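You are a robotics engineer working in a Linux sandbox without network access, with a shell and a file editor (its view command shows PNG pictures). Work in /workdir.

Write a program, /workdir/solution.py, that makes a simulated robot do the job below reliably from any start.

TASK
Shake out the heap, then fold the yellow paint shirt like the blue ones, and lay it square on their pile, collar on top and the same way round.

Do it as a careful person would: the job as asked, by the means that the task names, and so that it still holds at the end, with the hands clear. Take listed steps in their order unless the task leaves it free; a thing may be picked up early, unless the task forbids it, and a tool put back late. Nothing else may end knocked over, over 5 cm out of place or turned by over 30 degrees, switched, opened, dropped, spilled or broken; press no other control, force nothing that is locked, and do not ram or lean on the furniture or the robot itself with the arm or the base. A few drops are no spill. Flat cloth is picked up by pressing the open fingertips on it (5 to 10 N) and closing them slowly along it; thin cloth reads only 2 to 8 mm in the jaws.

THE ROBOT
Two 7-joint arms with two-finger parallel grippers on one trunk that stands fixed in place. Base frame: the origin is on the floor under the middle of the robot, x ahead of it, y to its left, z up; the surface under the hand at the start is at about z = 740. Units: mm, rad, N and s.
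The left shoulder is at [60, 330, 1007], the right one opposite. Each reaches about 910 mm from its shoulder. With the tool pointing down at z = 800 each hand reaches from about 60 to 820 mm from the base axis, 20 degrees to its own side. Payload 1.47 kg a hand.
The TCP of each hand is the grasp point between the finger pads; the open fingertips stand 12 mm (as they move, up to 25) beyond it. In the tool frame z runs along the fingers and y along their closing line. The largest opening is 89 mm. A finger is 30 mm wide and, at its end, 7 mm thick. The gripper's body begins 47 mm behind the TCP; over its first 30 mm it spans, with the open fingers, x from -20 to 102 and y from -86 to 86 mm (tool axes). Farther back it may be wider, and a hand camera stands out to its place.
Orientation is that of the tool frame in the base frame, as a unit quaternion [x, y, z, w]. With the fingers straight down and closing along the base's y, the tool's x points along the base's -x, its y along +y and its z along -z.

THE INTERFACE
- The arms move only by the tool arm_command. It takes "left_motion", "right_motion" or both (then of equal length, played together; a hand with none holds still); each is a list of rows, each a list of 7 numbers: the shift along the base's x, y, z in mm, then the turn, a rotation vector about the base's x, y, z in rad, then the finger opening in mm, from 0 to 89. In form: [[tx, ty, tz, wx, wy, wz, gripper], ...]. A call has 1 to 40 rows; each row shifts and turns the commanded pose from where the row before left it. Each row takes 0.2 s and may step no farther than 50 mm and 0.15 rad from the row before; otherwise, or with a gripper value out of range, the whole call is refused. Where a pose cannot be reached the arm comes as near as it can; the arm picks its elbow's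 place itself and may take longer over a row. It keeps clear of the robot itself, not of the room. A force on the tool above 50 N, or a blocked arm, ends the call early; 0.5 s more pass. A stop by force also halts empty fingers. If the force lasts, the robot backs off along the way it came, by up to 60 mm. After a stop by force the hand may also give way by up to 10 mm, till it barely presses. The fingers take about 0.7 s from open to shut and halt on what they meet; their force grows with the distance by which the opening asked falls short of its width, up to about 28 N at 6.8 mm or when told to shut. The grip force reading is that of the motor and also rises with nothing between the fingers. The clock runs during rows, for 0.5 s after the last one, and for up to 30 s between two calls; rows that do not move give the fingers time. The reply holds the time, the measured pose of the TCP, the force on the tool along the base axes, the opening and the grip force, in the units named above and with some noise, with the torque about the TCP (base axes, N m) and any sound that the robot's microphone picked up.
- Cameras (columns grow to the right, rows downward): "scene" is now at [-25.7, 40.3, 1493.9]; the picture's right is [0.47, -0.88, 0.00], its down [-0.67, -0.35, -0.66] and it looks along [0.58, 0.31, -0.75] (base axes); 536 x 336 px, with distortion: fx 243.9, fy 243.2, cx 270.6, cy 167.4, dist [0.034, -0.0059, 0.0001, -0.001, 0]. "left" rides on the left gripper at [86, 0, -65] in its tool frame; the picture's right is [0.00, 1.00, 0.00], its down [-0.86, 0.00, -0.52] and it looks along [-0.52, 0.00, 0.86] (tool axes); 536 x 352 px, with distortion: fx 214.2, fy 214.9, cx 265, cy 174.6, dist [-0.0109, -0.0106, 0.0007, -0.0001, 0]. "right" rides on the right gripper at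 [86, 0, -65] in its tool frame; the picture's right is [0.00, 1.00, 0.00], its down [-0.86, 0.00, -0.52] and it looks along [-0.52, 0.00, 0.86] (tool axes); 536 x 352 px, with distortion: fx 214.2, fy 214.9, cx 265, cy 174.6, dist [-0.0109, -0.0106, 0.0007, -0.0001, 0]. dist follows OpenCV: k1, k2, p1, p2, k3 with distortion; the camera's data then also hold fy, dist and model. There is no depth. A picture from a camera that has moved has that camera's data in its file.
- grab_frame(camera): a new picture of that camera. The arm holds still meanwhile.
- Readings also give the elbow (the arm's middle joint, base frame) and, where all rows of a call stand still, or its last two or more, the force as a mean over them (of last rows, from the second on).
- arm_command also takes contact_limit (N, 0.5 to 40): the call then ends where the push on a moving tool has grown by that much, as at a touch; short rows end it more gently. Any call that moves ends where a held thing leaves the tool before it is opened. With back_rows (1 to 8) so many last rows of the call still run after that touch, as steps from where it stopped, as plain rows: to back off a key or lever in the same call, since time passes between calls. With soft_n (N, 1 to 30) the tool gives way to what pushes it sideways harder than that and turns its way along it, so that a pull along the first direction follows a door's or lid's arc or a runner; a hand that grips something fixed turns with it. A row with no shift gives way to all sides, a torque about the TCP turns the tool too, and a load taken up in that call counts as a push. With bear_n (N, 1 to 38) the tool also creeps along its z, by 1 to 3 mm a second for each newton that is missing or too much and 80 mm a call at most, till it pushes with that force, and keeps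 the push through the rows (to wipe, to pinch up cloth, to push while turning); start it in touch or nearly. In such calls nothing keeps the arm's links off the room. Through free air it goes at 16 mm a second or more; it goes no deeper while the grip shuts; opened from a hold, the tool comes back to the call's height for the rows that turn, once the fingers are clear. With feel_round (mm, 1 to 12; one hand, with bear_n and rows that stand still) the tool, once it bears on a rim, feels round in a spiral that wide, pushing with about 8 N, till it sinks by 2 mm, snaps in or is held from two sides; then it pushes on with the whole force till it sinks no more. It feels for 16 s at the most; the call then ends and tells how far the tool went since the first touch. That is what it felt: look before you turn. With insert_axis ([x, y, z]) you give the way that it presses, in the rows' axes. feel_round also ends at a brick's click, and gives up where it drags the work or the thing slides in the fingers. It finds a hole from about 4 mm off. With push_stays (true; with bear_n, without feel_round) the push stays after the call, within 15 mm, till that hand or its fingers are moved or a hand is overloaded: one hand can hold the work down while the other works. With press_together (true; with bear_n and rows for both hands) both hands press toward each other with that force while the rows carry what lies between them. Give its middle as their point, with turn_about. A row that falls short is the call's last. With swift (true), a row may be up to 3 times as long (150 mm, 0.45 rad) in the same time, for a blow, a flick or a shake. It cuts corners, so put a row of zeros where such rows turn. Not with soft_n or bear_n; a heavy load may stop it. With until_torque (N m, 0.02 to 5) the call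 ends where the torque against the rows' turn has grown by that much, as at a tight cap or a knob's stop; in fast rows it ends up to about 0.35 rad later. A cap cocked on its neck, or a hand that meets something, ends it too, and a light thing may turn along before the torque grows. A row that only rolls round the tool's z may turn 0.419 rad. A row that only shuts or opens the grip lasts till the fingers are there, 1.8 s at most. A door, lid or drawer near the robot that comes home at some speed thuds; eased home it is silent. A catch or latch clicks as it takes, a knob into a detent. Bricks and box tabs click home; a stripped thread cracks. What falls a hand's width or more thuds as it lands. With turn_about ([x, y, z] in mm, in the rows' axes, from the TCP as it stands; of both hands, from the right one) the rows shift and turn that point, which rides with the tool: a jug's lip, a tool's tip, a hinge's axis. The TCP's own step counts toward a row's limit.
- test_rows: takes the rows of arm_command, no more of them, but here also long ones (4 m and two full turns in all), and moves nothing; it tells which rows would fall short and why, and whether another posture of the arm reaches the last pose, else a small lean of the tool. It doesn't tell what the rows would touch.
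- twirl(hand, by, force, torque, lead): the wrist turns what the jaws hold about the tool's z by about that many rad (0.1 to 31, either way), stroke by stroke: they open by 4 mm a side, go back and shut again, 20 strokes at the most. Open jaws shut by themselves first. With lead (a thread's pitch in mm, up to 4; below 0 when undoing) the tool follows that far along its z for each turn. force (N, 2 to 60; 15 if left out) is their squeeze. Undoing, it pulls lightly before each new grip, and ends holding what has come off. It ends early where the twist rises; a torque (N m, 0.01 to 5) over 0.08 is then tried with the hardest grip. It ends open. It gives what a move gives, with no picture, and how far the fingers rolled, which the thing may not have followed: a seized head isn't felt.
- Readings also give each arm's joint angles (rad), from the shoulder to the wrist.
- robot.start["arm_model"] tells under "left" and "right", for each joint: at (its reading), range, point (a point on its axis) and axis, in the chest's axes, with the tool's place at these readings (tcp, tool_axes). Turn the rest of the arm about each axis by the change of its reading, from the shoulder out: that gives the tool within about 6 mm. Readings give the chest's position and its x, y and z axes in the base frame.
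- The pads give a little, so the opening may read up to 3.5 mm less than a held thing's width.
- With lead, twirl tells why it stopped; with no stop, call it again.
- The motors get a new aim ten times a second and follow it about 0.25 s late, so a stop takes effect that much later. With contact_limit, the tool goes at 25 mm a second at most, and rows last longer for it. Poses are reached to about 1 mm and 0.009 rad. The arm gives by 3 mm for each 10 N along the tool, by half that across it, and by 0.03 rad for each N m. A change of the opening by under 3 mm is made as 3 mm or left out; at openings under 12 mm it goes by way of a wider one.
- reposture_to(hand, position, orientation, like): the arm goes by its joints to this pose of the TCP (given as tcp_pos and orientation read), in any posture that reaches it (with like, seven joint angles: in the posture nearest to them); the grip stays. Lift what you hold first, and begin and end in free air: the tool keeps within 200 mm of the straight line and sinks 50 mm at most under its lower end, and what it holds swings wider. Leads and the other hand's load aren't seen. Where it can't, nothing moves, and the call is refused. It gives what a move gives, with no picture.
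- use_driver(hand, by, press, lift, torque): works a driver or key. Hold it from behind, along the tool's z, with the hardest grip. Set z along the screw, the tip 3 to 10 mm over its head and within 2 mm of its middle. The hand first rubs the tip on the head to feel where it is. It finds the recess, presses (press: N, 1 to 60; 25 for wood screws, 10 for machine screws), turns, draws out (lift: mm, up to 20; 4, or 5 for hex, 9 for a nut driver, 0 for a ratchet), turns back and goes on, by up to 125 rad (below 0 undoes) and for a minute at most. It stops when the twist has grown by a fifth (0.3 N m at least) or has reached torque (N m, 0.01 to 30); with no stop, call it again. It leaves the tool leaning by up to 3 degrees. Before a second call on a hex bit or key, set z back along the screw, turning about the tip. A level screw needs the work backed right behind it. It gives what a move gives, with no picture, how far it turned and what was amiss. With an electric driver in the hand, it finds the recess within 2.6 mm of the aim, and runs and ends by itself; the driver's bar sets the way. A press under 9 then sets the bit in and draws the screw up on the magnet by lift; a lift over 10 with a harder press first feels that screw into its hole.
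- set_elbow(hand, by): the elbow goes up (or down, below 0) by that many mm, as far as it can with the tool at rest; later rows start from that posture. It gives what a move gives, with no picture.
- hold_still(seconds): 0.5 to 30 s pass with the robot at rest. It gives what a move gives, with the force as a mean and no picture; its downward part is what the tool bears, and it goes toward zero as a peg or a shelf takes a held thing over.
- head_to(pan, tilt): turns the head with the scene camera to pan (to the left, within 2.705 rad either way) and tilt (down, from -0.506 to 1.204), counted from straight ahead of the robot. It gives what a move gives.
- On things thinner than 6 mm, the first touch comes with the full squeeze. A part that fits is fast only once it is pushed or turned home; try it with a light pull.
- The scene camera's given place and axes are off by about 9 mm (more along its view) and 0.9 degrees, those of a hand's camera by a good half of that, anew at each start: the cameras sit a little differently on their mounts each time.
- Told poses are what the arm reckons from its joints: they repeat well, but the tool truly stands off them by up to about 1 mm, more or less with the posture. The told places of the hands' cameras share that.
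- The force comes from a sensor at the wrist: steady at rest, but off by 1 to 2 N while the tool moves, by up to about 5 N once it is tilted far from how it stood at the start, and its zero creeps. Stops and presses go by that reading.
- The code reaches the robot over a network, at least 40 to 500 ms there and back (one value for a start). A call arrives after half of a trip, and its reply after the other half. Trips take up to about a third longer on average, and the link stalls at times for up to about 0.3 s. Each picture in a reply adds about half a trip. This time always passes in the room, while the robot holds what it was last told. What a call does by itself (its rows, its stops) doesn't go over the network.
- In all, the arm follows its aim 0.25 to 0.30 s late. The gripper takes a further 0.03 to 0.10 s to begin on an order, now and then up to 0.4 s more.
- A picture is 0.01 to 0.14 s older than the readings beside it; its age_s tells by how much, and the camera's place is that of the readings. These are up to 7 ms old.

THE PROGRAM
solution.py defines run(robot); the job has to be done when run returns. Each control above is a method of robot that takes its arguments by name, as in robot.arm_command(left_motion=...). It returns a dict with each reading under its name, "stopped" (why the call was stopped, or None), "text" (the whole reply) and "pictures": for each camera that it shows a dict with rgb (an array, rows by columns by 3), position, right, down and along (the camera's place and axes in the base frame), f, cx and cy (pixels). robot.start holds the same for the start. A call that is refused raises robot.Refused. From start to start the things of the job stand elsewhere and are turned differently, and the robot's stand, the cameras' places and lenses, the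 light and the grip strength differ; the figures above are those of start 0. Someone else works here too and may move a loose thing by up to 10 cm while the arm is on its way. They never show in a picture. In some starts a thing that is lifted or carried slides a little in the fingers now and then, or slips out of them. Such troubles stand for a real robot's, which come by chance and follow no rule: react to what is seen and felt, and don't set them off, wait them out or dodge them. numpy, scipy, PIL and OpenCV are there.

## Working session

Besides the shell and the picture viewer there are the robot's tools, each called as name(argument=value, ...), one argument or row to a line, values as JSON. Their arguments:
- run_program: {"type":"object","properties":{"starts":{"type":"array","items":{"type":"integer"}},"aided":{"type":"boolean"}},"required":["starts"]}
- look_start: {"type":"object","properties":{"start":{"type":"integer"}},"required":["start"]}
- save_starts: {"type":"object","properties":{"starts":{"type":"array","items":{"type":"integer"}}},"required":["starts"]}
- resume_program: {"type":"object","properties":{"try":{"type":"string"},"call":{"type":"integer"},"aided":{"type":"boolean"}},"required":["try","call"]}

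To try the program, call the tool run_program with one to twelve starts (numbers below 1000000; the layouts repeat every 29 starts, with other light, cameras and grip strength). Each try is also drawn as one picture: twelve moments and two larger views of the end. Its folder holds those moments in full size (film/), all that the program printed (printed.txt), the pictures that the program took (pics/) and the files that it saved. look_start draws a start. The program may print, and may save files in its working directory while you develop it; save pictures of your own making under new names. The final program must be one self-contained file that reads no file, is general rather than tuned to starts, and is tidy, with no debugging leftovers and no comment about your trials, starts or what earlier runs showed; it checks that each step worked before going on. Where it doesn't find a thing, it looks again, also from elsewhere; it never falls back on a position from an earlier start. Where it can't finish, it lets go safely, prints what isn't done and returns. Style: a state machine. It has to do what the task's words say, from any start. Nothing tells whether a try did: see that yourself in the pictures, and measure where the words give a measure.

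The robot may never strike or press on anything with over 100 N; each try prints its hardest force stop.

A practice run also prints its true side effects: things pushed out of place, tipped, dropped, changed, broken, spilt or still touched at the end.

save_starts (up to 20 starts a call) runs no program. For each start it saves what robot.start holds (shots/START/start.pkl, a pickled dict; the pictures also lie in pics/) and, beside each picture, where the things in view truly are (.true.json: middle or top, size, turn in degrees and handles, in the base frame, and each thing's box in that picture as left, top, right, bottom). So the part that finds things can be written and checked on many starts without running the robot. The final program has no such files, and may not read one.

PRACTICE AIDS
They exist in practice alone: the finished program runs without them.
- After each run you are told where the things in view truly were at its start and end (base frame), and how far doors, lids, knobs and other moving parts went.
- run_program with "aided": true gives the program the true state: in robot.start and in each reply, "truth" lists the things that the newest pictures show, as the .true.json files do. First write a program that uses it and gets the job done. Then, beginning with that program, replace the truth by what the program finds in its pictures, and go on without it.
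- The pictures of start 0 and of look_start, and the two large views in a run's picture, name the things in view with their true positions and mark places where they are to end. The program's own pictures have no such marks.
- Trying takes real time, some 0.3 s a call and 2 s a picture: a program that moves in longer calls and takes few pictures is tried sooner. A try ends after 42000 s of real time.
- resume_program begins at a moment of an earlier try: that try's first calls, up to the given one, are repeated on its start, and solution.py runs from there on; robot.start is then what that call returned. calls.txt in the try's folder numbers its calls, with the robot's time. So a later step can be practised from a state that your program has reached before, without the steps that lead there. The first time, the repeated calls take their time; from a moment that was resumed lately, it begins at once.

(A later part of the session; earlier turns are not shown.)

```bash
cd /workdir && sed -n 520,1020p solution.py
```

```text
    def path_through(self, hands, stations):
        path = [{hand: self.pose[hand] for hand in hands}]
        for *poses, step in stations:
            start = path[-1]
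            goal = {**start, **{p.hand: p for p in poses}}
            for count in range(1, 200):
                part = [{h: start[h].toward(goal[h], k / count) for h in hands} for k in range(count + 1)]
                rows = np.array([a[h].row_to(b[h]) for a, b in zip(part, part[1:]) for h in hands])
                shift, turn = (np.linalg.norm(rows[:, k:k + 3], axis=1).max() for k in (0, 3))
                if shift <= step and turn <= (0.38 if step > 48 else 0.14):
                    break
            path += part[1:]
        return path

    def move(self, *stations, **options):
        """Pass through stations, each a tuple of poses and, last, the longest step in mm on the way there."""
        hands = [hand for hand in HANDS if any(p.hand == hand for *poses, _ in stations for p in poses)]
        path = self.path_through(hands, stations)
        if any(step > 48 for *_, step in stations):
            options["swift"] = True
        for first in range(0, len(path) - 1, 40):
            part = path[first:first + 41]
            motions = {h + "_motion": [a[h].row_to(b[h]).tolist() for a, b in zip(part, part[1:])] for h in hands}
            try:
                self.reading = self.robot.arm_command(**motions, **options)
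            except self.robot.Refused as refusal:
                raise Interrupted(refusal) from refusal
            stopped = self.reading["stopped"]
            for hand in hands:
                goal = self.pose[hand] = part[-1][hand]
                settled = length(motions[hand + "_motion"][-1][:3]) < 25
                astray = length(goal.tcp - self.reading[hand + "_tcp_pos"]) > 15
                if stopped or settled or astray:
                    self.measure(hand, goal.spin, goal.opening)
            if stopped and "contact_limit" in options:
                return
            if stopped:
                raise Interrupted(stopped)

    def holds(self, hand):
        return self.pose[hand].opening < 10 and 0.8 < self.reading[hand + "_width"] < 25

    def require_hold(self, *hands):
        for hand in hands:
            if not self.holds(hand):
                raise Interrupted(f"the cloth is not in the {hand} hand")

    def pinch(self, *grasps, feel=False):
        """Press the open fingertips on the cloth and close them slowly along it; feel for its height where unsure."""
        def above(height):
            return [grasp.pose.shifted(z=height) for grasp in grasps]

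        if feel:
            self.move((*above(200), 110), (*above(140), 40))
            self.move((*above(0), 20), contact_limit=3)
        else:
            self.move((*above(100), 110), (*above(22), 80), (*above(0), 24))
        start = [self.pose[grasp.pose.hand] for grasp in grasps]
        stations = [(*start, 48)] * 4
        for share in (0.75, 0.52, 0.32, 0, 0):
            nudge = 0.3 * (len(stations) % 2)  # a row that only shuts the grip would last much longer
            stations.append((*[p.shifted(*(g.sweep * (p.opening * (1 - share) - 4) / 2 + nudge), opening=p.opening * share)
                               for p, g in zip(start, grasps)], 48))
        self.move(*stations, bear_n=7)
        for pose in start:
            self.pose[pose.hand] = self.pose[pose.hand].shifted(z=-3)
        self.require_hold(*[pose.hand for pose in start])

    def letting_go(self):
        """The stations that open the shut hands and lift both clear."""
        opened = [p.shifted(opening=30) for p in self.pose.values() if p.opening < 10]
        low = [p for p in self.pose.values() if p.height < 170]
        lifted = [p.shifted(z=40, opening=44) for p in low]
        clear = [p.shifted(y=-70 * (p.hand == RIGHT), z=130, opening=44) for p in low]
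        return [(*opened, 48)] * (2 if opened else 0) + [(*lifted, 48), (*clear, 100)] * bool(low)

    def line_of_hands(self):
        apart = self.pose[LEFT].tip - self.pose[RIGHT].tip
        return wrap(heading_of(apart), rad(90)), length(apart)


def shaking(poses, times):
    up, down = (*poses, 120), (*[p.shifted(z=-100) for p in poses], 120)
    return [up] + [down, down, up, up] * times


def flap_stations(pair, side, reach, line):
    """Stations that carry a side over its fold line; reach is how far from the middle each hand holds it."""
    stations = []
    for share in (0.2, 0.4, 0.6, 0.8, 1):
        at = [(side * (line[hand] + (reach[hand] - line[hand]) * np.cos(share * np.pi) + 10 * share),
               8 + 0.85 * (reach[hand] - line[hand]) * np.sin(share * np.pi) + loft * share)
              for hand, loft in ((RIGHT, 10), (LEFT, 15))]
        stations.append((*pair(*at), 42))
    return stations


# ---------------------------------------------------------------- the job

MOST_LIFTS, MOST_SETBACKS = 24, 14
LAID_HEADING = rad(88)  # from hem to collar, as the shirt lies for folding
HALF_STRIP = FOLDED[0] / 2 - 3  # folded cloth widens and lengthens a little as it is carried
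PARCEL_LENGTH = FOLDED[1] - 6


class Job:
    """A state machine: each state checks what it finds, does one step and returns the next state.

    survey -> shake_out -> assess <-> lay_by_ends / lay_by_side, till the shirt lies flat, face down and with its
    near side folded in -> fold_far_side -> fold_in_half -> stack -> inspect. An untidy result is shaken out again.
    """

    def __init__(self, robot):
        self.robot, self.arms = robot, Arms(robot)
        self.mount_error = np.zeros(6)
        self.front = self.pile = self.free_from = None
        self.shirt = self.frame = self.grasps = self.resume = None
        self.lays, self.lifts, self.setbacks, self.extra_depth = [], 0, 0, 0

    def run(self):
        state = self.survey
        while state:
            note(state.__name__)  #DEV
            try:
                state = state()
            except Interrupted as reason:
                note("interrupted", reason)  #DEV
                print(f"{state.__name__} broke off: {str(reason)[:90]}")
                if state == self.give_up:
                    return
                self.setbacks += 1
                self.extra_depth = (self.extra_depth + 5) % 15
                self.resume = state if state in (self.survey, self.fold_in_half, self.stack, self.inspect) else self.assess
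                state = self.recover if self.setbacks <= MOST_SETBACKS else self.give_up

    # -- looking

    def parking(self, y=-170.0):
        return self.arms.pose[RIGHT].to([370, y], 270, spin=rad(50), opening=GAPE)

    def look(self, xy, height):
        """Let go, park the right hand and take a picture from above a point with the left one."""
        eye = self.arms.pose[LEFT].to(np.asarray(xy) - [50, 0], height, spin=0, opening=89, lean=[rad(18), 0])
        station = (eye, self.parking(min(-170, xy[1] - 250)), 120)
        self.arms.move(*self.arms.letting_go(), station, station)
        return remounted(self.robot.grab_frame(camera=LEFT)["pictures"][LEFT], self.mount_error)

    def note_pile(self, picture):
        self.pile = find_pile(picture) or self.pile
        if self.pile:
            self.free_from = max(105, *(self.pile.place(u, v)[1] for u in (-97, 97) for v in (-117, 117)))

    def look_at_shirt(self, xy, height, level):
        """Find the shirt as it lies at a level above the table; look from elsewhere too if it is not in view."""
        middle = np.array([self.front + 260, self.free_from + 280])
        for place, up in ((xy, height), (middle, 500), (self.pile.origin + [60, 60], 480), (middle + [0, 150], 500)):
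            self.picture = self.look(place, up)
            self.shirt = Shirt(self.picture, TABLE + level)
            if self.shirt.found:
                return self.shirt
        raise Interrupted("the shirt is not in view")

    def survey(self):
        """Find the table's edge, the pile and the heap, and learn how the camera sits."""
        for xy in ([510, 300], [440, 150], [560, 50], [400, 400]):
            picture = self.look(xy, 500)
            if self.front is None:
                self.front = find_front_edge(picture)
                if self.front is not None:
                    self.mount_error = find_mount_error([self.robot.start["pictures"][LEFT], picture], self.front)
                    picture = remounted(picture, self.mount_error)
            self.note_pile(picture)
            if self.front is not None and self.pile:
                note("front", self.front, "pile", self.pile.origin.round(), "%.0f" % np.degrees(self.pile.heading), "%.0f" % self.free_from, self.mount_error.round(3))  #DEV
                self.shirt = Shirt(picture)
                return self.shake_out if self.shirt.found else self.assess
        print("Not done: nothing was folded, since the pile or the table's edge was not found.")
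        return None

    def assess(self):
        """Look at the shirt on the table and choose how to open it further."""
        former_area = self.shirt.area if self.shirt.found else 0
        shirt = self.look_at_shirt([self.front + 260, self.free_from + 280], 500, 5)
        self.note_pile(self.picture)
        laid_by_side = self.lays[-1:] == [self.lay_by_side]
        self.frame, score, misfit = shirt.fit_pattern(LAID_HEADING if laid_by_side else None)
        flat = self.lies_flat(misfit)
        note("score %.2f area %.0f print %.0f heading %.0f" % (score, shirt.area, area(shirt.ink), np.degrees(self.frame.heading)), shirt=shirt, frame=self.frame)  #DEV
        if flat and area(shirt.ink) < 400:
            return self.fold_far_side
        if self.lifts >= MOST_LIFTS:
            return self.give_up
        if self.arms.reading["clock"] > V.get("limit", 1e9): return self.give_up  #DEV
        if not self.lifts or len(self.lays) >= 8:
            return self.shake_out
        self.grasps = score > (0.2 if laid_by_side else 0.26) and shirt.area > 54000 and self.choose_side()
        if self.grasps:
            return self.lay_by_side
        no_gain = self.lays[-2:] == [self.lay_by_ends] * 2 and shirt.area < 1.1 * former_area
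        self.grasps = not no_gain and self.choose_ends()
        if self.grasps:
            return self.lay_by_ends
        if score > 0.35:
            tips = [self.frame.place(SLEEVE_TIP * [side, 1]) for side in (1, -1)]
            shirt.corners.sort(key=lambda corner: min(length(corner.place - tip) for tip in tips))
        return self.shake_out

    def lies_flat(self, misfit):
        """Whether the hem, the far side, the far sleeve and the collar lie as in the pattern, with the near side folded in."""
        u, v = RIM.T
        parts = (u > -70) & (v < 5), (u > 100) & (v < 225), (u > 150) & (v >= 225), (u > -60) & (v > 375)
        shares = [(misfit[part] < 20).mean() for part in parts]
        near = np.array([-self.shirt.span(self.frame, 0, level)[0] for level in (40, 130, 220, 300, 360)])
        note("shares", np.round(shares, 2), "near", np.round(near))  #DEV
        return (min(shares) > 0.7 and np.abs(near - HALF_STRIP).max() < 24 and abs(near.mean() - HALF_STRIP) < 16
                and np.ptp(near) < 32 and abs(self.frame.heading - LAID_HEADING) < rad(20))

    # -- choosing where to take hold

    def usable(self, *grasps):
        """Whether the grasps are within reach, on the free part of the table and clear of each other."""
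        def free(xy):
            ahead, along = xy - [self.front, self.free_from]
            clear_of_pile = (np.abs(self.pile.local(xy)) > FOLDED / 2 + 28).any()
            return clear_of_pile and -15 < ahead < 560 and (75 if ahead > 310 else -10) < along < 600

        return (all(grasp and all(map(free, grasp.pose.fingertips())) for grasp in grasps)
                and (len(grasps) == 1 or hands_clear(*[grasp.pose for grasp in grasps])))

    def choose_side(self):
        """The sleeve and the hem corner of one side, for the left and the right hand."""
        shirt, frame, choices = self.shirt, self.frame, []
        for side in (1, -1):
            mirror = np.array([side, 1])
            hem, tip = frame.place(HEM_CORNER * mirror), frame.place(SLEEVE_TIP * mirror)
            hem_seen, tip_seen = shirt.nearest_edge(hem), shirt.nearest_edge(tip)
            hem_off, tip_off = length(hem_seen - hem), length(tip_seen - tip)
            hem_seen = next((c.place for c in shirt.corners if length(c.place - hem) < hem_off + 25), hem_seen)
            at = {RIGHT: hem_seen + frame.place(HEM_GRIP * mirror) - hem, LEFT: tip_seen + frame.place(SLEEVE_GRIP * mirror) - tip}
            ends = [c for c in shirt.corners if length(c.place - tip) < 90 and side * frame.local(c.place)[0] > 180]
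            if tip_off > 22 and ends:
                at[LEFT], tip_off = max(ends, key=lambda c: side * frame.local(c.place)[0]).inside(30), min(tip_off, 45)
            if hem_off > 120 or tip_off > 50:
                continue
            grasps = [plan_grasp(hand, shirt.nearest_inside(at[hand], 16 + self.extra_depth), frame.heading,
                                 -side * frame.u, wrap(rad(80) - frame.heading)) for hand in HANDS]
            if self.usable(*grasps):
                choices.append((hem_off + 2 * tip_off + 60 * (side < 0), grasps))
        return min(choices, key=lambda choice: choice[0])[1] if choices else None

    def choose_ends(self):
        """The two corners that lie farthest apart, where the hands can take them."""
        choices = []
        for left in self.shirt.corners[:7]:
            for right in self.shirt.corners[:7]:
                apart = left.place - right.place
                if length(apart) < 380:
                    continue
                turn = wrap(rad(75) - heading_of(apart))
                grasps = [plan_grasp(hand, c.inside(22 + self.extra_depth), heading_of(c.inward), turn=turn)
                          for hand, c in zip(HANDS, (left, right))]
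                if self.usable(*grasps):
                    choices.append((length(apart) - 300 * (left.bluntness + right.bluntness) - 30 * abs(turn), grasps))
        return max(choices, key=lambda choice: choice[0])[1] if choices else None

    # -- opening the shirt

    def shake_out(self):
        """Take the shirt by a corner that lies on the free table."""
        for corner in self.shirt.corners:
            grasp = plan_grasp(LEFT, corner.inside(22 + self.extra_depth), heading_of(corner.inward))
            if self.usable(grasp):
                self.arms.pinch(grasp)
                return self.shake
        return self.pick_up

    def pick_up(self):
        """Take the shirt from wherever else it lies, such as the pile."""
        place = np.clip(points(self.shirt.mask).mean(0), [self.front + 100, -150], [self.front + 450, 700])
        shirt = self.look_at_shirt(place, 420, PILE_HEIGHT)
        spot = shirt.nearest_inside(shirt.edge[np.argmax(shirt.edge.sum(1))], 45)
        grasp = spot[0] > self.front + 20 and plan_grasp(LEFT, spot, bearing(LEFT, spot))
        if not grasp:
            return self.give_up
        self.arms.pinch(grasp, feel=True)
        return self.shake

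    def shake(self):
        """Lift the shirt with the left hand, shake it and draw it out along the table."""
        self.lifts, self.lays = self.lifts + 1, []
        hand = self.arms.pose[LEFT]
        tail = np.array([self.front + 140, self.free_from + 75])
        head = tail + 450 * unit(rad(75))
        high = hand.to(tail + [40, 20], 595, spin=rad(10), lean=[rad(40), 0])
        self.arms.move((hand.shifted(z=120), 120), *shaking([high], 2))
        self.arms.require_hold(LEFT)
        self.arms.move((high.to(tail, 480, lean=[rad(25), 0]), 65), (high.to((tail + head) / 2, 245), 65), (high.to(head, 22), 65))
        return self.assess

    def hold_up(self, pair, span, slack):
        """Lift the cloth with both hands and draw it taut between them; gives the span."""
        lifted, high = [self.arms.pose[hand].shifted(z=110) for hand in HANDS], pair(span)
        stations = [(*lifted, 110)]
        for share in (0.25, 0.5, 0.75):
            left, right = (a.toward(b, share) for a, b in zip(lifted, high))
            apart = left.tip - right.tip
            widen = max(min(span, 300) / length(apart) - 1, 0)
            stations.append((left.shifted(*apart * widen), right, 110))
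        self.arms.move(*stations, (*high, 110), (*high, 110))
        self.arms.require_hold(*HANDS)
        self.arms.move((*pair(span + slack), 6), contact_limit=2)
        self.arms.require_hold(*HANDS)
        note("span", self.arms.line_of_hands()[1], scene=True)  #DEV
        return self.arms.line_of_hands()[1] - 8

    def lay_by_ends(self):
        """Stretch the shirt between two far corners, shake it and draw it down toward the robot."""
        self.arms.pinch(*self.grasps)
        self.lifts, self.lays = self.lifts + 1, self.lays + [self.lay_by_ends]
        held, (line, span) = dict(self.arms.pose), self.arms.line_of_hands()
        end = np.array([self.front + 60, self.free_from + 45])
        heading = min(rad(np.arange(78, 63, -2)),  # so that the right hand can reach the far hem afterwards
                      key=lambda a: max(length(Frame(end, a).place(285, 125) - SHOULDER[RIGHT][:2]), 800))

        def pair(right, height, span):
            ends = {RIGHT: right, LEFT: right + span * unit(heading)}
            return [held[hand].to(ends[hand], height, held[hand].spin + heading - line) for hand in HANDS]

        start = end + min(265, far_limit(end[1] - 50) - end[0]) * unit(heading - np.pi / 2)
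        span = self.hold_up(lambda d: pair(start - [50, 0] + (240 - d / 2) * unit(heading), 350, d), span - 10, max(40, 540 - span))
        self.arms.move(*shaking(pair(start, 350, span), 1), (*pair(start, 300, span), 60),
                       (*pair(0.4 * start + 0.6 * end, 135, span), 55), (*pair(end, 18, span), 50))
        return self.assess

    def lay_by_side(self):
        """Hang the shirt by one side, lay it flat toward the robot and fold the held side in."""
        self.arms.pinch(*self.grasps)
        self.lifts, self.lays = self.lifts + 1, self.lays + [self.lay_by_side]
        held, (_, span) = dict(self.arms.pose), self.arms.line_of_hands()
        goal = Frame([max(self.front + 135, 385), self.free_from + 55], LAID_HEADING)

        def pair(right, left, span):
            """Each hand by its u and its height, a span apart."""
            across, up = np.subtract(left, right)
            along = np.sqrt(max(span ** 2 - across ** 2 - up ** 2, 100 ** 2))
            turn = goal.heading - self.frame.heading - (np.arctan2(across, along) if right[0] > -50 else 0)
            return [held[LEFT].to(goal.place(left[0], HEM_GRIP[1] + along), left[1], held[LEFT].spin + turn),
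                    held[RIGHT].to(goal.place(right[0], HEM_GRIP[1]), right[1], held[RIGHT].spin + turn)]

        far = min(far_limit(goal.origin[1] + HEM_GRIP[1]) - goal.origin[0], 235)
        span = max(span - 10, 285)
        span = self.hold_up(lambda d: pair((far - 20, 430), (far + 60, 520), d), span, max(30, 350 - span))
        high = pair((far, 425), (far + 115, 515), span)
        down = [((far - 25, 275), (far - 40, 342)), ((45, 205), (0, 268)), ((-55, 118), (-112, 187)), ((-111, 42), (-184, 102))]
        self.arms.move(*shaking(high, 1), (*high, 100), (*pair((far, 380), (far + 105, 470), span), 50),
                       *[(*pair(right, left, span), 55) for right, left in down])
        self.arms.require_hold(*HANDS)
        reach, line = {LEFT: SLEEVE_GRIP[0], RIGHT: HEM_GRIP[0]}, {LEFT: HALF_STRIP + 18, RIGHT: HALF_STRIP - 4}
        self.arms.move(*flap_stations(lambda right, left: pair(right, left, span - 8), -1, reach, line)[1:])
        return self.assess

    # -- folding

    def fold_far_side(self):
        """Fold the far side in, making up for half of what the near side is off."""
        frame, shirt = self.frame, self.shirt
        hem = np.array([shirt.span(frame, 0, 25)[1], shirt.span(frame, 1, 110)[0]])
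        tip = frame.local(shirt.nearest_edge(frame.place(SLEEVE_TIP)))
        grip = {RIGHT: hem + HEM_GRIP - HEM_CORNER + self.extra_depth * np.array([-0.6, 0.6]),
                LEFT: tip + SLEEVE_GRIP - SLEEVE_TIP - [0.6 * self.extra_depth, 0]}
        grasps = [plan_grasp(hand, frame.place(grip[hand]), frame.heading, -frame.u) for hand in HANDS]
        if not all(grasps):
            return self.shake_out
        self.arms.pinch(*grasps)
        held = dict(self.arms.pose)

        def pair(right, left):
            return [held[h].to(frame.place(u, grip[h][1]), height) for h, (u, height) in ((LEFT, left), (RIGHT, right))]

        line = {hand: HALF_STRIP + (HALF_STRIP + shirt.span(frame, 0, level)[0]) / 2 + allowance
                for hand, level, allowance in ((LEFT, 330, 7), (RIGHT, 30, -5))}
        self.arms.move(*flap_stations(pair, 1, {hand: grip[hand][0] for hand in HANDS}, line))
        return self.fold_in_half

    def fold_in_half(self):
        """Draw the strip toward the pile by its hem, and lay the hem over onto the collar half."""
        shirt = self.look_at_shirt(self.frame.place(0, 210), 380, 10)
        box = shirt.box(self.frame.heading)
        note("strip %.0f x %.0f bulge %.0f fill %.2f" % box[1:], np.round([shirt.span(box.frame, 0, v) for v in (30, 120, 210, 300, 370)]).tolist(), shirt=shirt)  #DEV
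        if abs(box.width - 2 * HALF_STRIP) > 19 or not 395 < box.length < 440 or box.bulge > 15 or box.fill < 0.9:
            print(f"The strip is untidy: {box.width:.0f} x {box.length:.0f} mm, {box.bulge:.0f} mm sticking out.")
            return self.start_over
        frame = self.frame = box.frame
        across, grip, fold = frame.heading - np.pi / 2, 24 + self.extra_depth / 2, box.length - PARCEL_LENGTH
        sides = shirt.span(frame, 0, grip)
        pair = Pair(frame.place(np.mean(sides), grip), across, max(np.ptp(sides) / 2 - 24, 58), frame.v, GAPE, rad(3))
        self.arms.pinch(*pair.grasps)
        fold_at = fold - (frame.place(0, fold)[1] - self.free_from - 60)
        radius = fold - 5 - grip
        start = fold_at - 5 - radius
        stations = [(*pair.at(frame.place(0, v), across, height), 40) for v, height in ((15, 45), (-25, 75), (start + 6, 75))]
        stations += [(*pair.at(frame.place(0, start + radius * (1 - np.cos(t))), across,
                               8 + 0.88 * radius * np.sin(t) + 8 * t, rad(22) * np.sin(t)), 46)
                     for t in rad(np.arange(45, 181, 15))]
        self.arms.move(*stations)
        self.frame = Frame(frame.place(0, fold_at), frame.heading)
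        return self.stack

    def stack(self):
        """Lift the folded shirt by the corners of its fold and lay it on the pile, which turns it face up."""
        shirt = self.look_at_shirt(self.frame.place(0, 20), 420, 14)
        self.note_pile(self.picture)
        box = shirt.box(self.frame.heading)
        note("parcel %.0f x %.0f bulge %.0f fill %.2f" % box[1:], box.frame.origin.round(), "%.0f" % np.degrees(box.frame.heading), "pile", self.pile.origin.round(), "%.0f" % np.degrees(self.pile.heading), shirt=shirt)  #DEV
        if (np.abs([box.width, box.length] - FOLDED) > [24, 28]).any() or box.bulge > 22 or box.fill < 0.86:
            print(f"The folded shirt is untidy: {box.width:.0f} x {box.length:.0f} mm, {box.bulge:.0f} mm sticking out.")
            return self.start_over
        frame, pile = box.frame, self.pile
        self.frame, across, goal = frame, frame.heading - np.pi / 2, pile.heading + np.pi / 2
        depth = 26 + self.extra_depth / 2
        grip = np.mean([shirt.span(frame, 1, u)[0] for u in (-70, 70)]) + depth
        sides, hang = shirt.span(frame, 0, grip), box.length - grip
        pair = Pair(frame.place(np.mean(sides), grip), across, max(np.ptp(sides) / 2 - 22, 58), frame.v, 52, rad(5))
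        self.arms.pinch(*pair.grasps)
        lifted = frame.place(0, grip + 50)
        self.arms.move((*pair.at(frame.place(0, grip + 10), across, 60), 40), (*pair.at(lifted, across, hang - 40, rad(22)), 40),
                       (*pair.at((lifted + pile.origin + [0, 200]) / 2, (across + goal) / 2, PILE_HEIGHT + hang + 30, rad(11)), 40))
        self.arms.require_hold(*HANDS)
        note("hanging", scene=True)  #DEV
        far = (hang + depth) / 2 - 8
        path = [(25, hang + 30), (20, hang - 5), (-25, hang - 35), (-90, hang - 85), (25 - hang, 50), (-9 - hang, 16)]
        self.arms.move(*[(*pair.at(pile.place(0, far + v), goal, PILE_HEIGHT + height), 35) for v, height in path])
        note("laid", scene=True)  #DEV
        return self.inspect

    def inspect(self):
        """Measure the shirt on the pile."""
        shirt = self.look_at_shirt(self.pile.origin, 380, PILE_HEIGHT + 12)
        box, outline = shirt.box(self.pile.heading), self.pile.local(shirt.edge)
        edges_off = np.abs(np.r_[outline.min(0) + FOLDED / 2, outline.max(0) - FOLDED / 2]).max()
        askew = abs(np.degrees(box.frame.heading - self.pile.heading))
        blue_showing = area(morph(shirt.view.blue & ~shirt.mask, cv2.MORPH_OPEN, 8))
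        face_up = area(shirt.ink) > 2500 and abs(box.frame.local(points(hull_of(shirt.ink)).mean(0))[0]) < 18
        note("stacked %.0f x %.0f bulge %.0f fill %.2f" % box[1:], "edges", np.r_[outline.min(0) + FOLDED / 2, outline.max(0) - FOLDED / 2].round(), "askew %.0f blue %.0f ink %.0f" % (askew, blue_showing, area(shirt.ink)), face_up, shirt=shirt, scene=True)  #DEV
        print(f"On the pile: {box.width:.0f} x {box.length:.0f} mm, edges within {edges_off:.0f} mm, {box.bulge:.0f} mm sticking out.")
        neat = (np.abs([box.width, box.length] - FOLDED) < 21).all() and box.bulge < 15 and box.fill > 0.88
        if V.pop("again", 0): return self.start_over  #DEV
        if neat and face_up and edges_off < 21 and askew < 7 and blue_showing < 3500:
            print("Done.")
            return None
        return self.start_over

    # -- when a step fails

    def start_over(self):
        if self.arms.reading["clock"] > V.get("limit", 1e9): return self.give_up  #DEV
        return self.shake_out if self.lifts <= MOST_LIFTS - 4 else self.give_up

    def set_down(self):
        """Lower cloth that still hangs from a hand onto the free table."""
        holding = [hand for hand in HANDS if self.arms.holds(hand) and self.arms.pose[hand].height > 90]
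        if not holding:
            return
        left, right = self.arms.pose[LEFT], self.arms.pose[RIGHT]
        if LEFT in holding:
            keeper, other, away = left, right, self.parking()
            over, down = np.array([self.front + 200, self.free_from + 170]), [0, 200]
        else:
            keeper, other = right, left
            away = left.to([self.front + 260, self.free_from + 560], max(left.height, 300), opening=GAPE)
            over, down = np.array([self.front + 170, self.free_from + 150]), [-40, -30]
        opened = other.shifted(opening=GAPE)
        self.arms.move((opened, 48), (opened, 48), (opened.shifted(y=70 if other is left else -70, z=50), 70), (away, 100))
        self.arms.move((keeper.shifted(z=max(300 - keeper.height, 0)), 70), (keeper.to(over, 500), 70), (keeper.to(over + down, 60), 55))

    def recover(self):
        self.set_down()
        return self.resume

    def give_up(self):
        print("Not done: the yellow shirt does not lie neatly folded and square on the pile.")
        self.set_down()
        self.arms.move(*self.arms.letting_go())
        return None


def run(robot):
    import sys; sys.path.insert(0, "/workdir/dev"); import devlog  #DEV
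    robot = devlog.attach(robot, globals())  #DEV
    Job(robot).run()
    devlog.finish()  #DEV
```

```bash
cd /workdir; ls dev runs | head -120
```

```text
dev:
__pycache__
a.py
cal.py
devlog.py
dry.py
dry2.py
ends.py
exp3.py
exp4.py
exp5.py
fit.py
fittest.py
flapstat.py
geo.py
kin.py
lib.py
m_left_0.png
m_left_12.png
m_left_24.png
m_right_0.png
m_right_12.png
m_right_24.png
m_scene_0.png
m_scene_12.png
m_scene_24.png
mont.py
one.py
pertest.py
sides.py
synth.py
tops.py
v.png
variants.py
vis.py
why.py

runs:
002_start1
004_start0
005_start0
005_start2
005_start24
005_start6
006_start0
006_start1
006_start11
006_start13
006_start17
006_start2
006_start24
006_start3
006_start4
006_start6
006_start7
006_start9
007_start0
007_start1
007_start11
007_start13
007_start14
007_start17
007_start24
007_start3
007_start4
007_start6
007_start7
007_start9
008_start0
008_start1
008_start11
008_start13
008_start14
008_start17
008_start24
008_start3
008_start4
008_start6
008_start7
008_start9
```

```bash
cd /workdir/dev && for f in dry.py devlog.py variants.py why.py geo.py; do echo "=== $f"; cat $f; done
```

```text
=== dry.py
"""Dry run of single states on a kinematic stand-in, with recorded pictures."""
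import sys,glob,json,time,pickle; sys.path[:0]=['/workdir/dev','/workdir']
import numpy as np
from scipy.spatial.transform import Rotation as Rot
from geo import load_pic
from kin import Arm
import solution as S
H=('left','right')
def cloud(a,q,g):
    p,R,P,A=a.fk(q); pts=[]
    for z,y,r in((17,g/2+3,9),(-10,g/2+8,15),(-40,g/2+16,18),(-62,g/2+24,18)):
        for sg in(-1,1):
            for x in(-6,6): pts.append((*(p+R@[x,sg*y,z]),r))
    for z in(-75,-105,-135):
        for y in(-22,22): pts.append((*(p+R@[0,y,z]),34))
    pts.append((*(p+R@[87,0,-66]),19)); pts.append((*(p+R@[62,0,-95]),10))
    for z in(-70,-105): pts.append((*(p+R@[-52,0,z]),20))
    for z in(-170,-210,-250): pts.append((*(p+R@[0,0,z]),46))
    for i,j,r in((3,4,50),(4,5,46),(5,6,50)):
        for t in np.linspace(0,1,5): pts.append((*(P[i]+(P[j]-P[i])*t),r))
    return np.array(pts)
def relax(a,q,h):
    t,Q,P,A=a.fk(q); J=np.vstack([np.cross(A,t-P).T/300,A.T]); n=np.linalg.svd(J)[2][-1]
    want=np.zeros(7); want[2]=(0 if h=='left' else 0.25)-q[2]; want[4]=-0.5*q[4]
    return q+np.clip(0.4*(n@want),-.08,.08)*n
class Fake:
    class Refused(Exception): pass
    def __init__(s,start,pics):
        s.start=pickle.load(open(f'/workdir/shots/{start}/start.pkl','rb')); s.pics=pics; s.tag=''
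        th=sum([json.load(open(f'/workdir/shots/{start}/pics/000_{c}.true.json'))['things'] for c in('scene','left','right')],[])
        P=max([t for t in th if 'folded' in t['name']],key=lambda t:t['centre'][2]); s.pile=S.Frame(P['centre'][:2],np.radians(P['yaw']+90))
        c=[t for t in th if 'yellow' in t['name']][0]['centre']; s.front=250+round((c[0]-525)/50)*50; s.dy=round((c[1]-420)/50)*50
        B=[t for t in th if 'basket' in t['name']]; s.basket=np.array(B[0]['centre'][:2] if B else [s.front+490,s.dy+15])
        s.a={h:Arm(s.start['arm_model'][h]) for h in H}; s.q={h:s.a[h].at.copy() for h in H}; s.clock=0; s.g={h:89 for h in H}; s.gap=1e9; s.j7={h:[9,-9] for h in H}; s.bad=[]
    def reply(s):
        r={'clock':round(s.clock,1),'stopped':None,'text':'','pictures':{}}
        for h in H:
            p,R,_,_=s.a[h].fk(s.q[h]); r[h+'_tcp_pos']=p.round(1).tolist(); r[h+'_orientation']=Rot.from_matrix(R).as_quat().tolist()
            r[h+'_wrist_force']=[0,0,0]; r[h+'_width']=max(4,s.g[h]); r[h+'_grip_force']=0; r[h+'_joint angles']=s.q[h].tolist()
        return r
    def arm_command(s,left_motion=None,right_motion=None,**kw):
        M={h:m for h,m in zip(H,(left_motion,right_motion)) if m is not None}; n=len(list(M.values())[0]); assert n<=40 and all(len(m)==n for m in M.values())
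        k=3 if kw.get('swift') else 1
        assert not(k==3 and kw.get('bear_n'))
        T={h:list(s.a[h].fk(s.q[h])[:2]) for h in M}; who=sys._getframe(2).f_code.co_name
        for i in range(n):
            for h in M:
                row=M[h][i]; assert np.linalg.norm(row[:3])<=50*k and np.linalg.norm(row[3:6])<=.15*k and 0<=row[6]<=89,row
                T[h][0]=T[h][0]+row[:3]; T[h][1]=Rot.from_rotvec(row[3:6]).as_matrix()@T[h][1]; q0=s.q[h]
                s.q[h],e,w=s.a[h].ik(relax(s.a[h],q0,h),*T[h]); s.g[h]=row[6]; P=s.a[h].fk(s.q[h])[2]
                s.j7[h]=[min(s.j7[h][0],s.q[h][6]),max(s.j7[h][1],s.q[h][6])]
                if e>3 or w>.03 or np.abs(s.q[h]-q0).max()>.4*k or P[3:,2].min()<810: s.bad.append(f"{who} {h} row{i}/{n} {T[h][0].round()} e{e:.0f} w{w:.2f} q{s.q[h].round(2)} jump{np.abs(s.q[h]-q0).max():.2f}")
            a,b=[cloud(s.a[h],s.q[h],s.g[h]) for h in H]
            for h,c in zip(H,(a,b)):
                t=c[:29]; own=(np.hypot(t[:,0]-60,t[:,1]-S.SHOULDER[h][1])-t[:,3]-75)[t[:,2]<1130]
                if len(own) and own.min()<10: s.bad.append(f'{who} {h} near own base {own.min():.0f} row{i}/{n} q{s.q[h].round(2)}')
                low=t[16:]; low=low[low[:,2]-low[:,3]<S.TABLE+92]
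                if s.basket is not None and len(low) and (np.abs(low[:,:2]-s.basket)<low[:,3:]+[155,135]).all(1).any(): s.bad.append(f'{who} {h} BASKET row{i}/{n}')
                if len(low) and (low[:,2]-low[:,3]).min()<S.TABLE+12: s.bad.append(f'{who} {h} TABLE row{i}/{n}')
                if s.pile is not None and len(low) and ((np.abs(s.pile.local(low[:,:2]))<low[:,3:]+[95,115]).all(1)&(low[:,2]-low[:,3]<S.PILE_TOP+6)).any(): s.bad.append(f'{who} {h} PILE row{i}/{n}')
            D=(np.linalg.norm(a[:,None,:3]-b[None,:,:3],axis=2)-a[:,None,3]-b[None,:,3]); d=D.min()
            if d<s.gap: ij=np.unravel_index(D.argmin(),D.shape); s.gap=d; s.where=f'{who}:{i}/{n}:L{ij[0]}R{ij[1]}'; s.at=[s.a[h].fk(s.q[h])[0].round() for h in H]
        s.clock+=n*.2+.8
        return s.reply()
    def grab_frame(s,camera):
        s.clock+=.35; return {'pictures':{camera:s.pics[0]}}
    def report(s,tag):
        print(tag,'clock %.0f gap %.0f(%s)'%(s.clock,s.gap,s.where),{h:np.round(s.j7[h],1).tolist() for h in H},s.at if s.gap<40 else '','bad',len(s.bad))
        for b in s.bad[:1]+s.bad[1:][-1:]: print('      ',b)
        s.bad=[]; s.gap=1e9; s.clock=0; s.j7={h:[9,-9] for h in H}
if __name__=='__main__':
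    run=sys.argv[1]
    for st in map(int,sys.argv[2:]):
        pics=[load_pic(f) for f in sorted(glob.glob(f'/workdir/runs/{run}_start{st}/pics/*left.png'))[1:]]
        F=Fake(st%29,pics[:1]); J=S.Job(F); nxt=J.survey(); nxt(); F.report(f'{st} first')
        for k,p in enumerate(pics[1:]):
            F.pics=[p]; J.lifts=0
            try:
                nxt=J.assess(); name=nxt.__name__; nxt()
            except S.Interrupted as e: name='interrupted '+str(e)
            F.report(f'{st}:{k+2} {name}')
=== devlog.py
import json,time,sys,traceback,pickle
import numpy as np, cv2
S={}
def which_start(st):
    for s in range(29):
        d=pickle.load(open(f'/workdir/shots/{s}/start.pkl','rb'))
        if np.linalg.norm(np.subtract(d['left_tcp_pos'],st['left_tcp_pos']))+np.linalg.norm(np.subtract(d['right_tcp_pos'],st['right_tcp_pos']))<4: return s
    return -1
def out(*a):
    with open('detail.txt','a') as f: print(*a,file=f)
def shirt_truth(r):
    for t in r.get('truth') or []:
        if 'yellow' in t['name']: return t
def draw(G,shirt,frame=None,truth=None,crop=(150,850,-230,800)):
    im=shirt.view.rgb[:,:,::-1].copy()
    cv2.drawContours(im,[G['contour'](shirt.mask)],-1,(0,0,255),1)
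    if frame is not None: cv2.polylines(im,[np.round(G['to_cell'](frame.place(G['PATTERN']))*8).astype(np.int32)],True,(255,0,0),1,cv2.LINE_AA,3)
    if truth:
        for p in truth['own_corners']+[truth['neck']]: cv2.circle(im,tuple(np.round(G['to_cell'](p[:2])).astype(int).tolist()),2,(255,0,255),-1)
    (c0,r0),(c1,r1)=G['to_cell']([[crop[0],crop[2]],[crop[1],crop[3]]]).astype(int)
    return im[r0:r1,c0:c1][::-1,::-1].copy()
class Logged:
    def __init__(s,robot): s._r=robot; s.start=robot.start; s.Refused=robot.Refused; s.n=0; s.t0=time.time(); s.truth=shirt_truth(robot.start); s.clock=0
    def __getattr__(s,name):
        f=getattr(s._r,name)
        def call(**kw):
            r=f(**kw); s.n+=1; s.truth=shirt_truth(r) or s.truth
            if 'clock' in r:
                s.clock=r['clock']; who=[h for h in('left','right') if h+'_motion' in kw]
                out(f"[{s.n}] {sys._getframe(2).f_code.co_name} real {time.time()-s.t0:.0f} clock {r['clock']} rows {len(kw[who[0]+'_motion']) if who else 0} {(r['stopped'] or '')[:60]}")
                for h in who: out('     ',h[0],r[h+'_tcp_pos'],'F',r[h+'_wrist_force'],'w',r[h+'_width'],r[h+'_grip_force'],'q',np.round(r[h+'_joint angles'],2).tolist())
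                t=s.truth
                if t: out('      own',np.array(t['own_corners']).astype(int).tolist(),'neck',t['neck'],'open',t['lies_open'],'top',t['top_z'])
            return r
        return call
def attach(robot,G):
    r=Logged(robot); S.update(r=r,k=0,seq=[])
    try:
        import importlib,variants; importlib.reload(variants); variants.choose(which_start(robot.start),G['V'],robot)
    except ImportError: pass
    out('V',G['V'])
    def note(*a,shirt=None,frame=None,scene=False):
        if shirt is not None:
            S['k']+=1; cv2.imwrite(f"top_{S['k']:02d}.png",draw(G,shirt,frame,r.truth))
            pickle.dump(r.truth,open(f"truth_{S['k']:02d}.pkl",'wb'))
        if scene and G['V'].get('scene',1): cv2.imwrite(f"scene_{r.n:03d}.png",r.grab_frame(camera='scene')['pictures']['scene']['rgb'][:,:,::-1])
        out('##',f"<{S['k']}>" if shirt is not None else '',*a)
        if len(a)==1 and ' ' not in a[0] and a[0]!='assess': S['seq'].append(a[0])
    G['note']=note
    return r
def finish(): print(' '.join(S['seq']))
=== variants.py
T={0:dict(end=1,depth=42,cant=6),1:dict(end=2,depth=42,cant=6),3:dict(end=3),4:dict(end=4,depth=40,cant=5),
   6:dict(end=1,depth=48,cant=4,gape=76),7:dict(end=3,cant=3),9:dict(end=1,depth=36,cant=8,gape=64),11:dict(end=2,depth=48,cant=8,gape=80),
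   13:dict(end=3,cant=6),14:dict(end=4,depth=46,cant=8,gape=76),17:dict(end=4,depth=34,cant=3,gape=60),24:dict(end=2,depth=36,cant=4,gape=64)}
def choose(s,V,robot):
    if s in T: V.update(T[s])
=== why.py
from dry import *
import cv2,devlog
from solution import *
def pics_of(run,st): return [load_pic(f) for f in sorted(glob.glob(f'/workdir/runs/{run}_start{st}/pics/*left.png'))[1:]]
if __name__=='__main__':
  ims=[]
  for a in sys.argv[1:]:
    run,st,k=a.split(':'); st=int(st); k=int(k); P=pics_of(run,st)
    F=Fake(st%29,P[:1]); J=S.Job(F); J.survey(); F.pics=[P[k]]; nxt=J.assess(); sh=J.shirt; fr,score,mis=sh.fit_pattern()
    txt=[]
    for side in(1,-1):
        hem,tip=(fr.place(uv*[side,1]) for uv in(HEM_CORNER,SLEEVE_TIP)); txt.append((side,round(length(sh.nearest_edge(hem)-hem)),round(length(sh.nearest_edge(tip)-tip))))
    print(a,nxt.__name__,'score %.2f area %d'%(score,sh.area),txt)
    im=sh.view.rgb[:,:,::-1].copy(); cv2.polylines(im,[np.round(to_cell(fr.place(PATTERN))).astype(np.int32)],True,(255,0,0),1)
    for c in sh.corners: cv2.circle(im,tuple(to_cell(c.place).astype(int).tolist()),2,(0,0,255),-1)
    for g in (getattr(J,'grasps',None) or []):
        for sg in(-1,1): cv2.circle(im,tuple(to_cell(g.pose.tip[:2]+sg*23*unit(g.pose.spin+np.pi/2)).astype(int).tolist()),3,(0,160,0) if g.hand==LEFT else (255,0,255),-1)
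    (c0,r0),(c1,r1)=to_cell([[150,50],[780,760]]).astype(int); im=im[r0:r1,c0:c1][::-1,::-1].copy(); cv2.putText(im,a+' '+nxt.__name__,(2,14),0,.5,(255,255,255),1); ims.append(im)
  n=5; ims+=[ims[0]*0]*(-len(ims)%n); cv2.imwrite('/workdir/dev/v.png',np.vstack([np.hstack(ims[i:i+n]) for i in range(0,len(ims),n)]))
=== geo.py
import numpy as np, cv2, json, pickle
def load_pic(path):
    d=json.load(open(path[:-4]+'.json')); d={k:(np.array(v) if isinstance(v,list) else v) for k,v in d.items()}
    d['rgb']=cv2.imread(path)[:,:,::-1].copy(); return d
def project(p,P):
    P=np.asarray(P,float)-p['position']
    z=P@p['along']; x=P@p['right']/z; y=P@p['down']/z
    k1,k2,p1,p2,k3=p['dist']; r2=x*x+y*y; g=1+r2*(k1+r2*(k2+r2*k3))
    u=p['f']*(x*g+2*p1*x*y+p2*(r2+2*x*x))+p['cx']; v=p['fy']*(y*g+p1*(r2+2*y*y)+2*p2*x*y)+p['cy']
    bad=(z<=1)|(r2>3.2)
    return np.stack([np.where(bad,-1e4,u),np.where(bad,-1e4,v)],-1)
def ortho(p,z=741,x0=100,x1=1000,y0=-250,y1=1000,s=1.0,grid=True):
    xs=np.arange(x1,x0,-s); ys=np.arange(y1,y0,-s)
    X,Y=np.meshgrid(xs,ys,indexing='ij')
    uv=project(p,np.stack([X,Y,np.full_like(X,z)],-1)).astype(np.float32)
    im=cv2.remap(p['rgb'],uv[...,0],uv[...,1],cv2.INTER_CUBIC)[:,:,::-1].copy()
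    if grid:
        for x in range(int(np.ceil(x0/100))*100,int(x1),100):
            for y in range(int(np.ceil(y0/100))*100,int(y1),100):
                cv2.drawMarker(im,(int((y1-y)/s),int((x1-x)/s)),(0,0,255),cv2.MARKER_CROSS,6)
            cv2.putText(im,str(x),(2,int((x1-x)/s)+4),0,0.4,(0,0,255))
        for y in range(int(np.ceil(y0/100))*100,int(y1),100): cv2.putText(im,str(y),(int((y1-y)/s)-12,12),0,0.4,(0,0,255))
    return im
```

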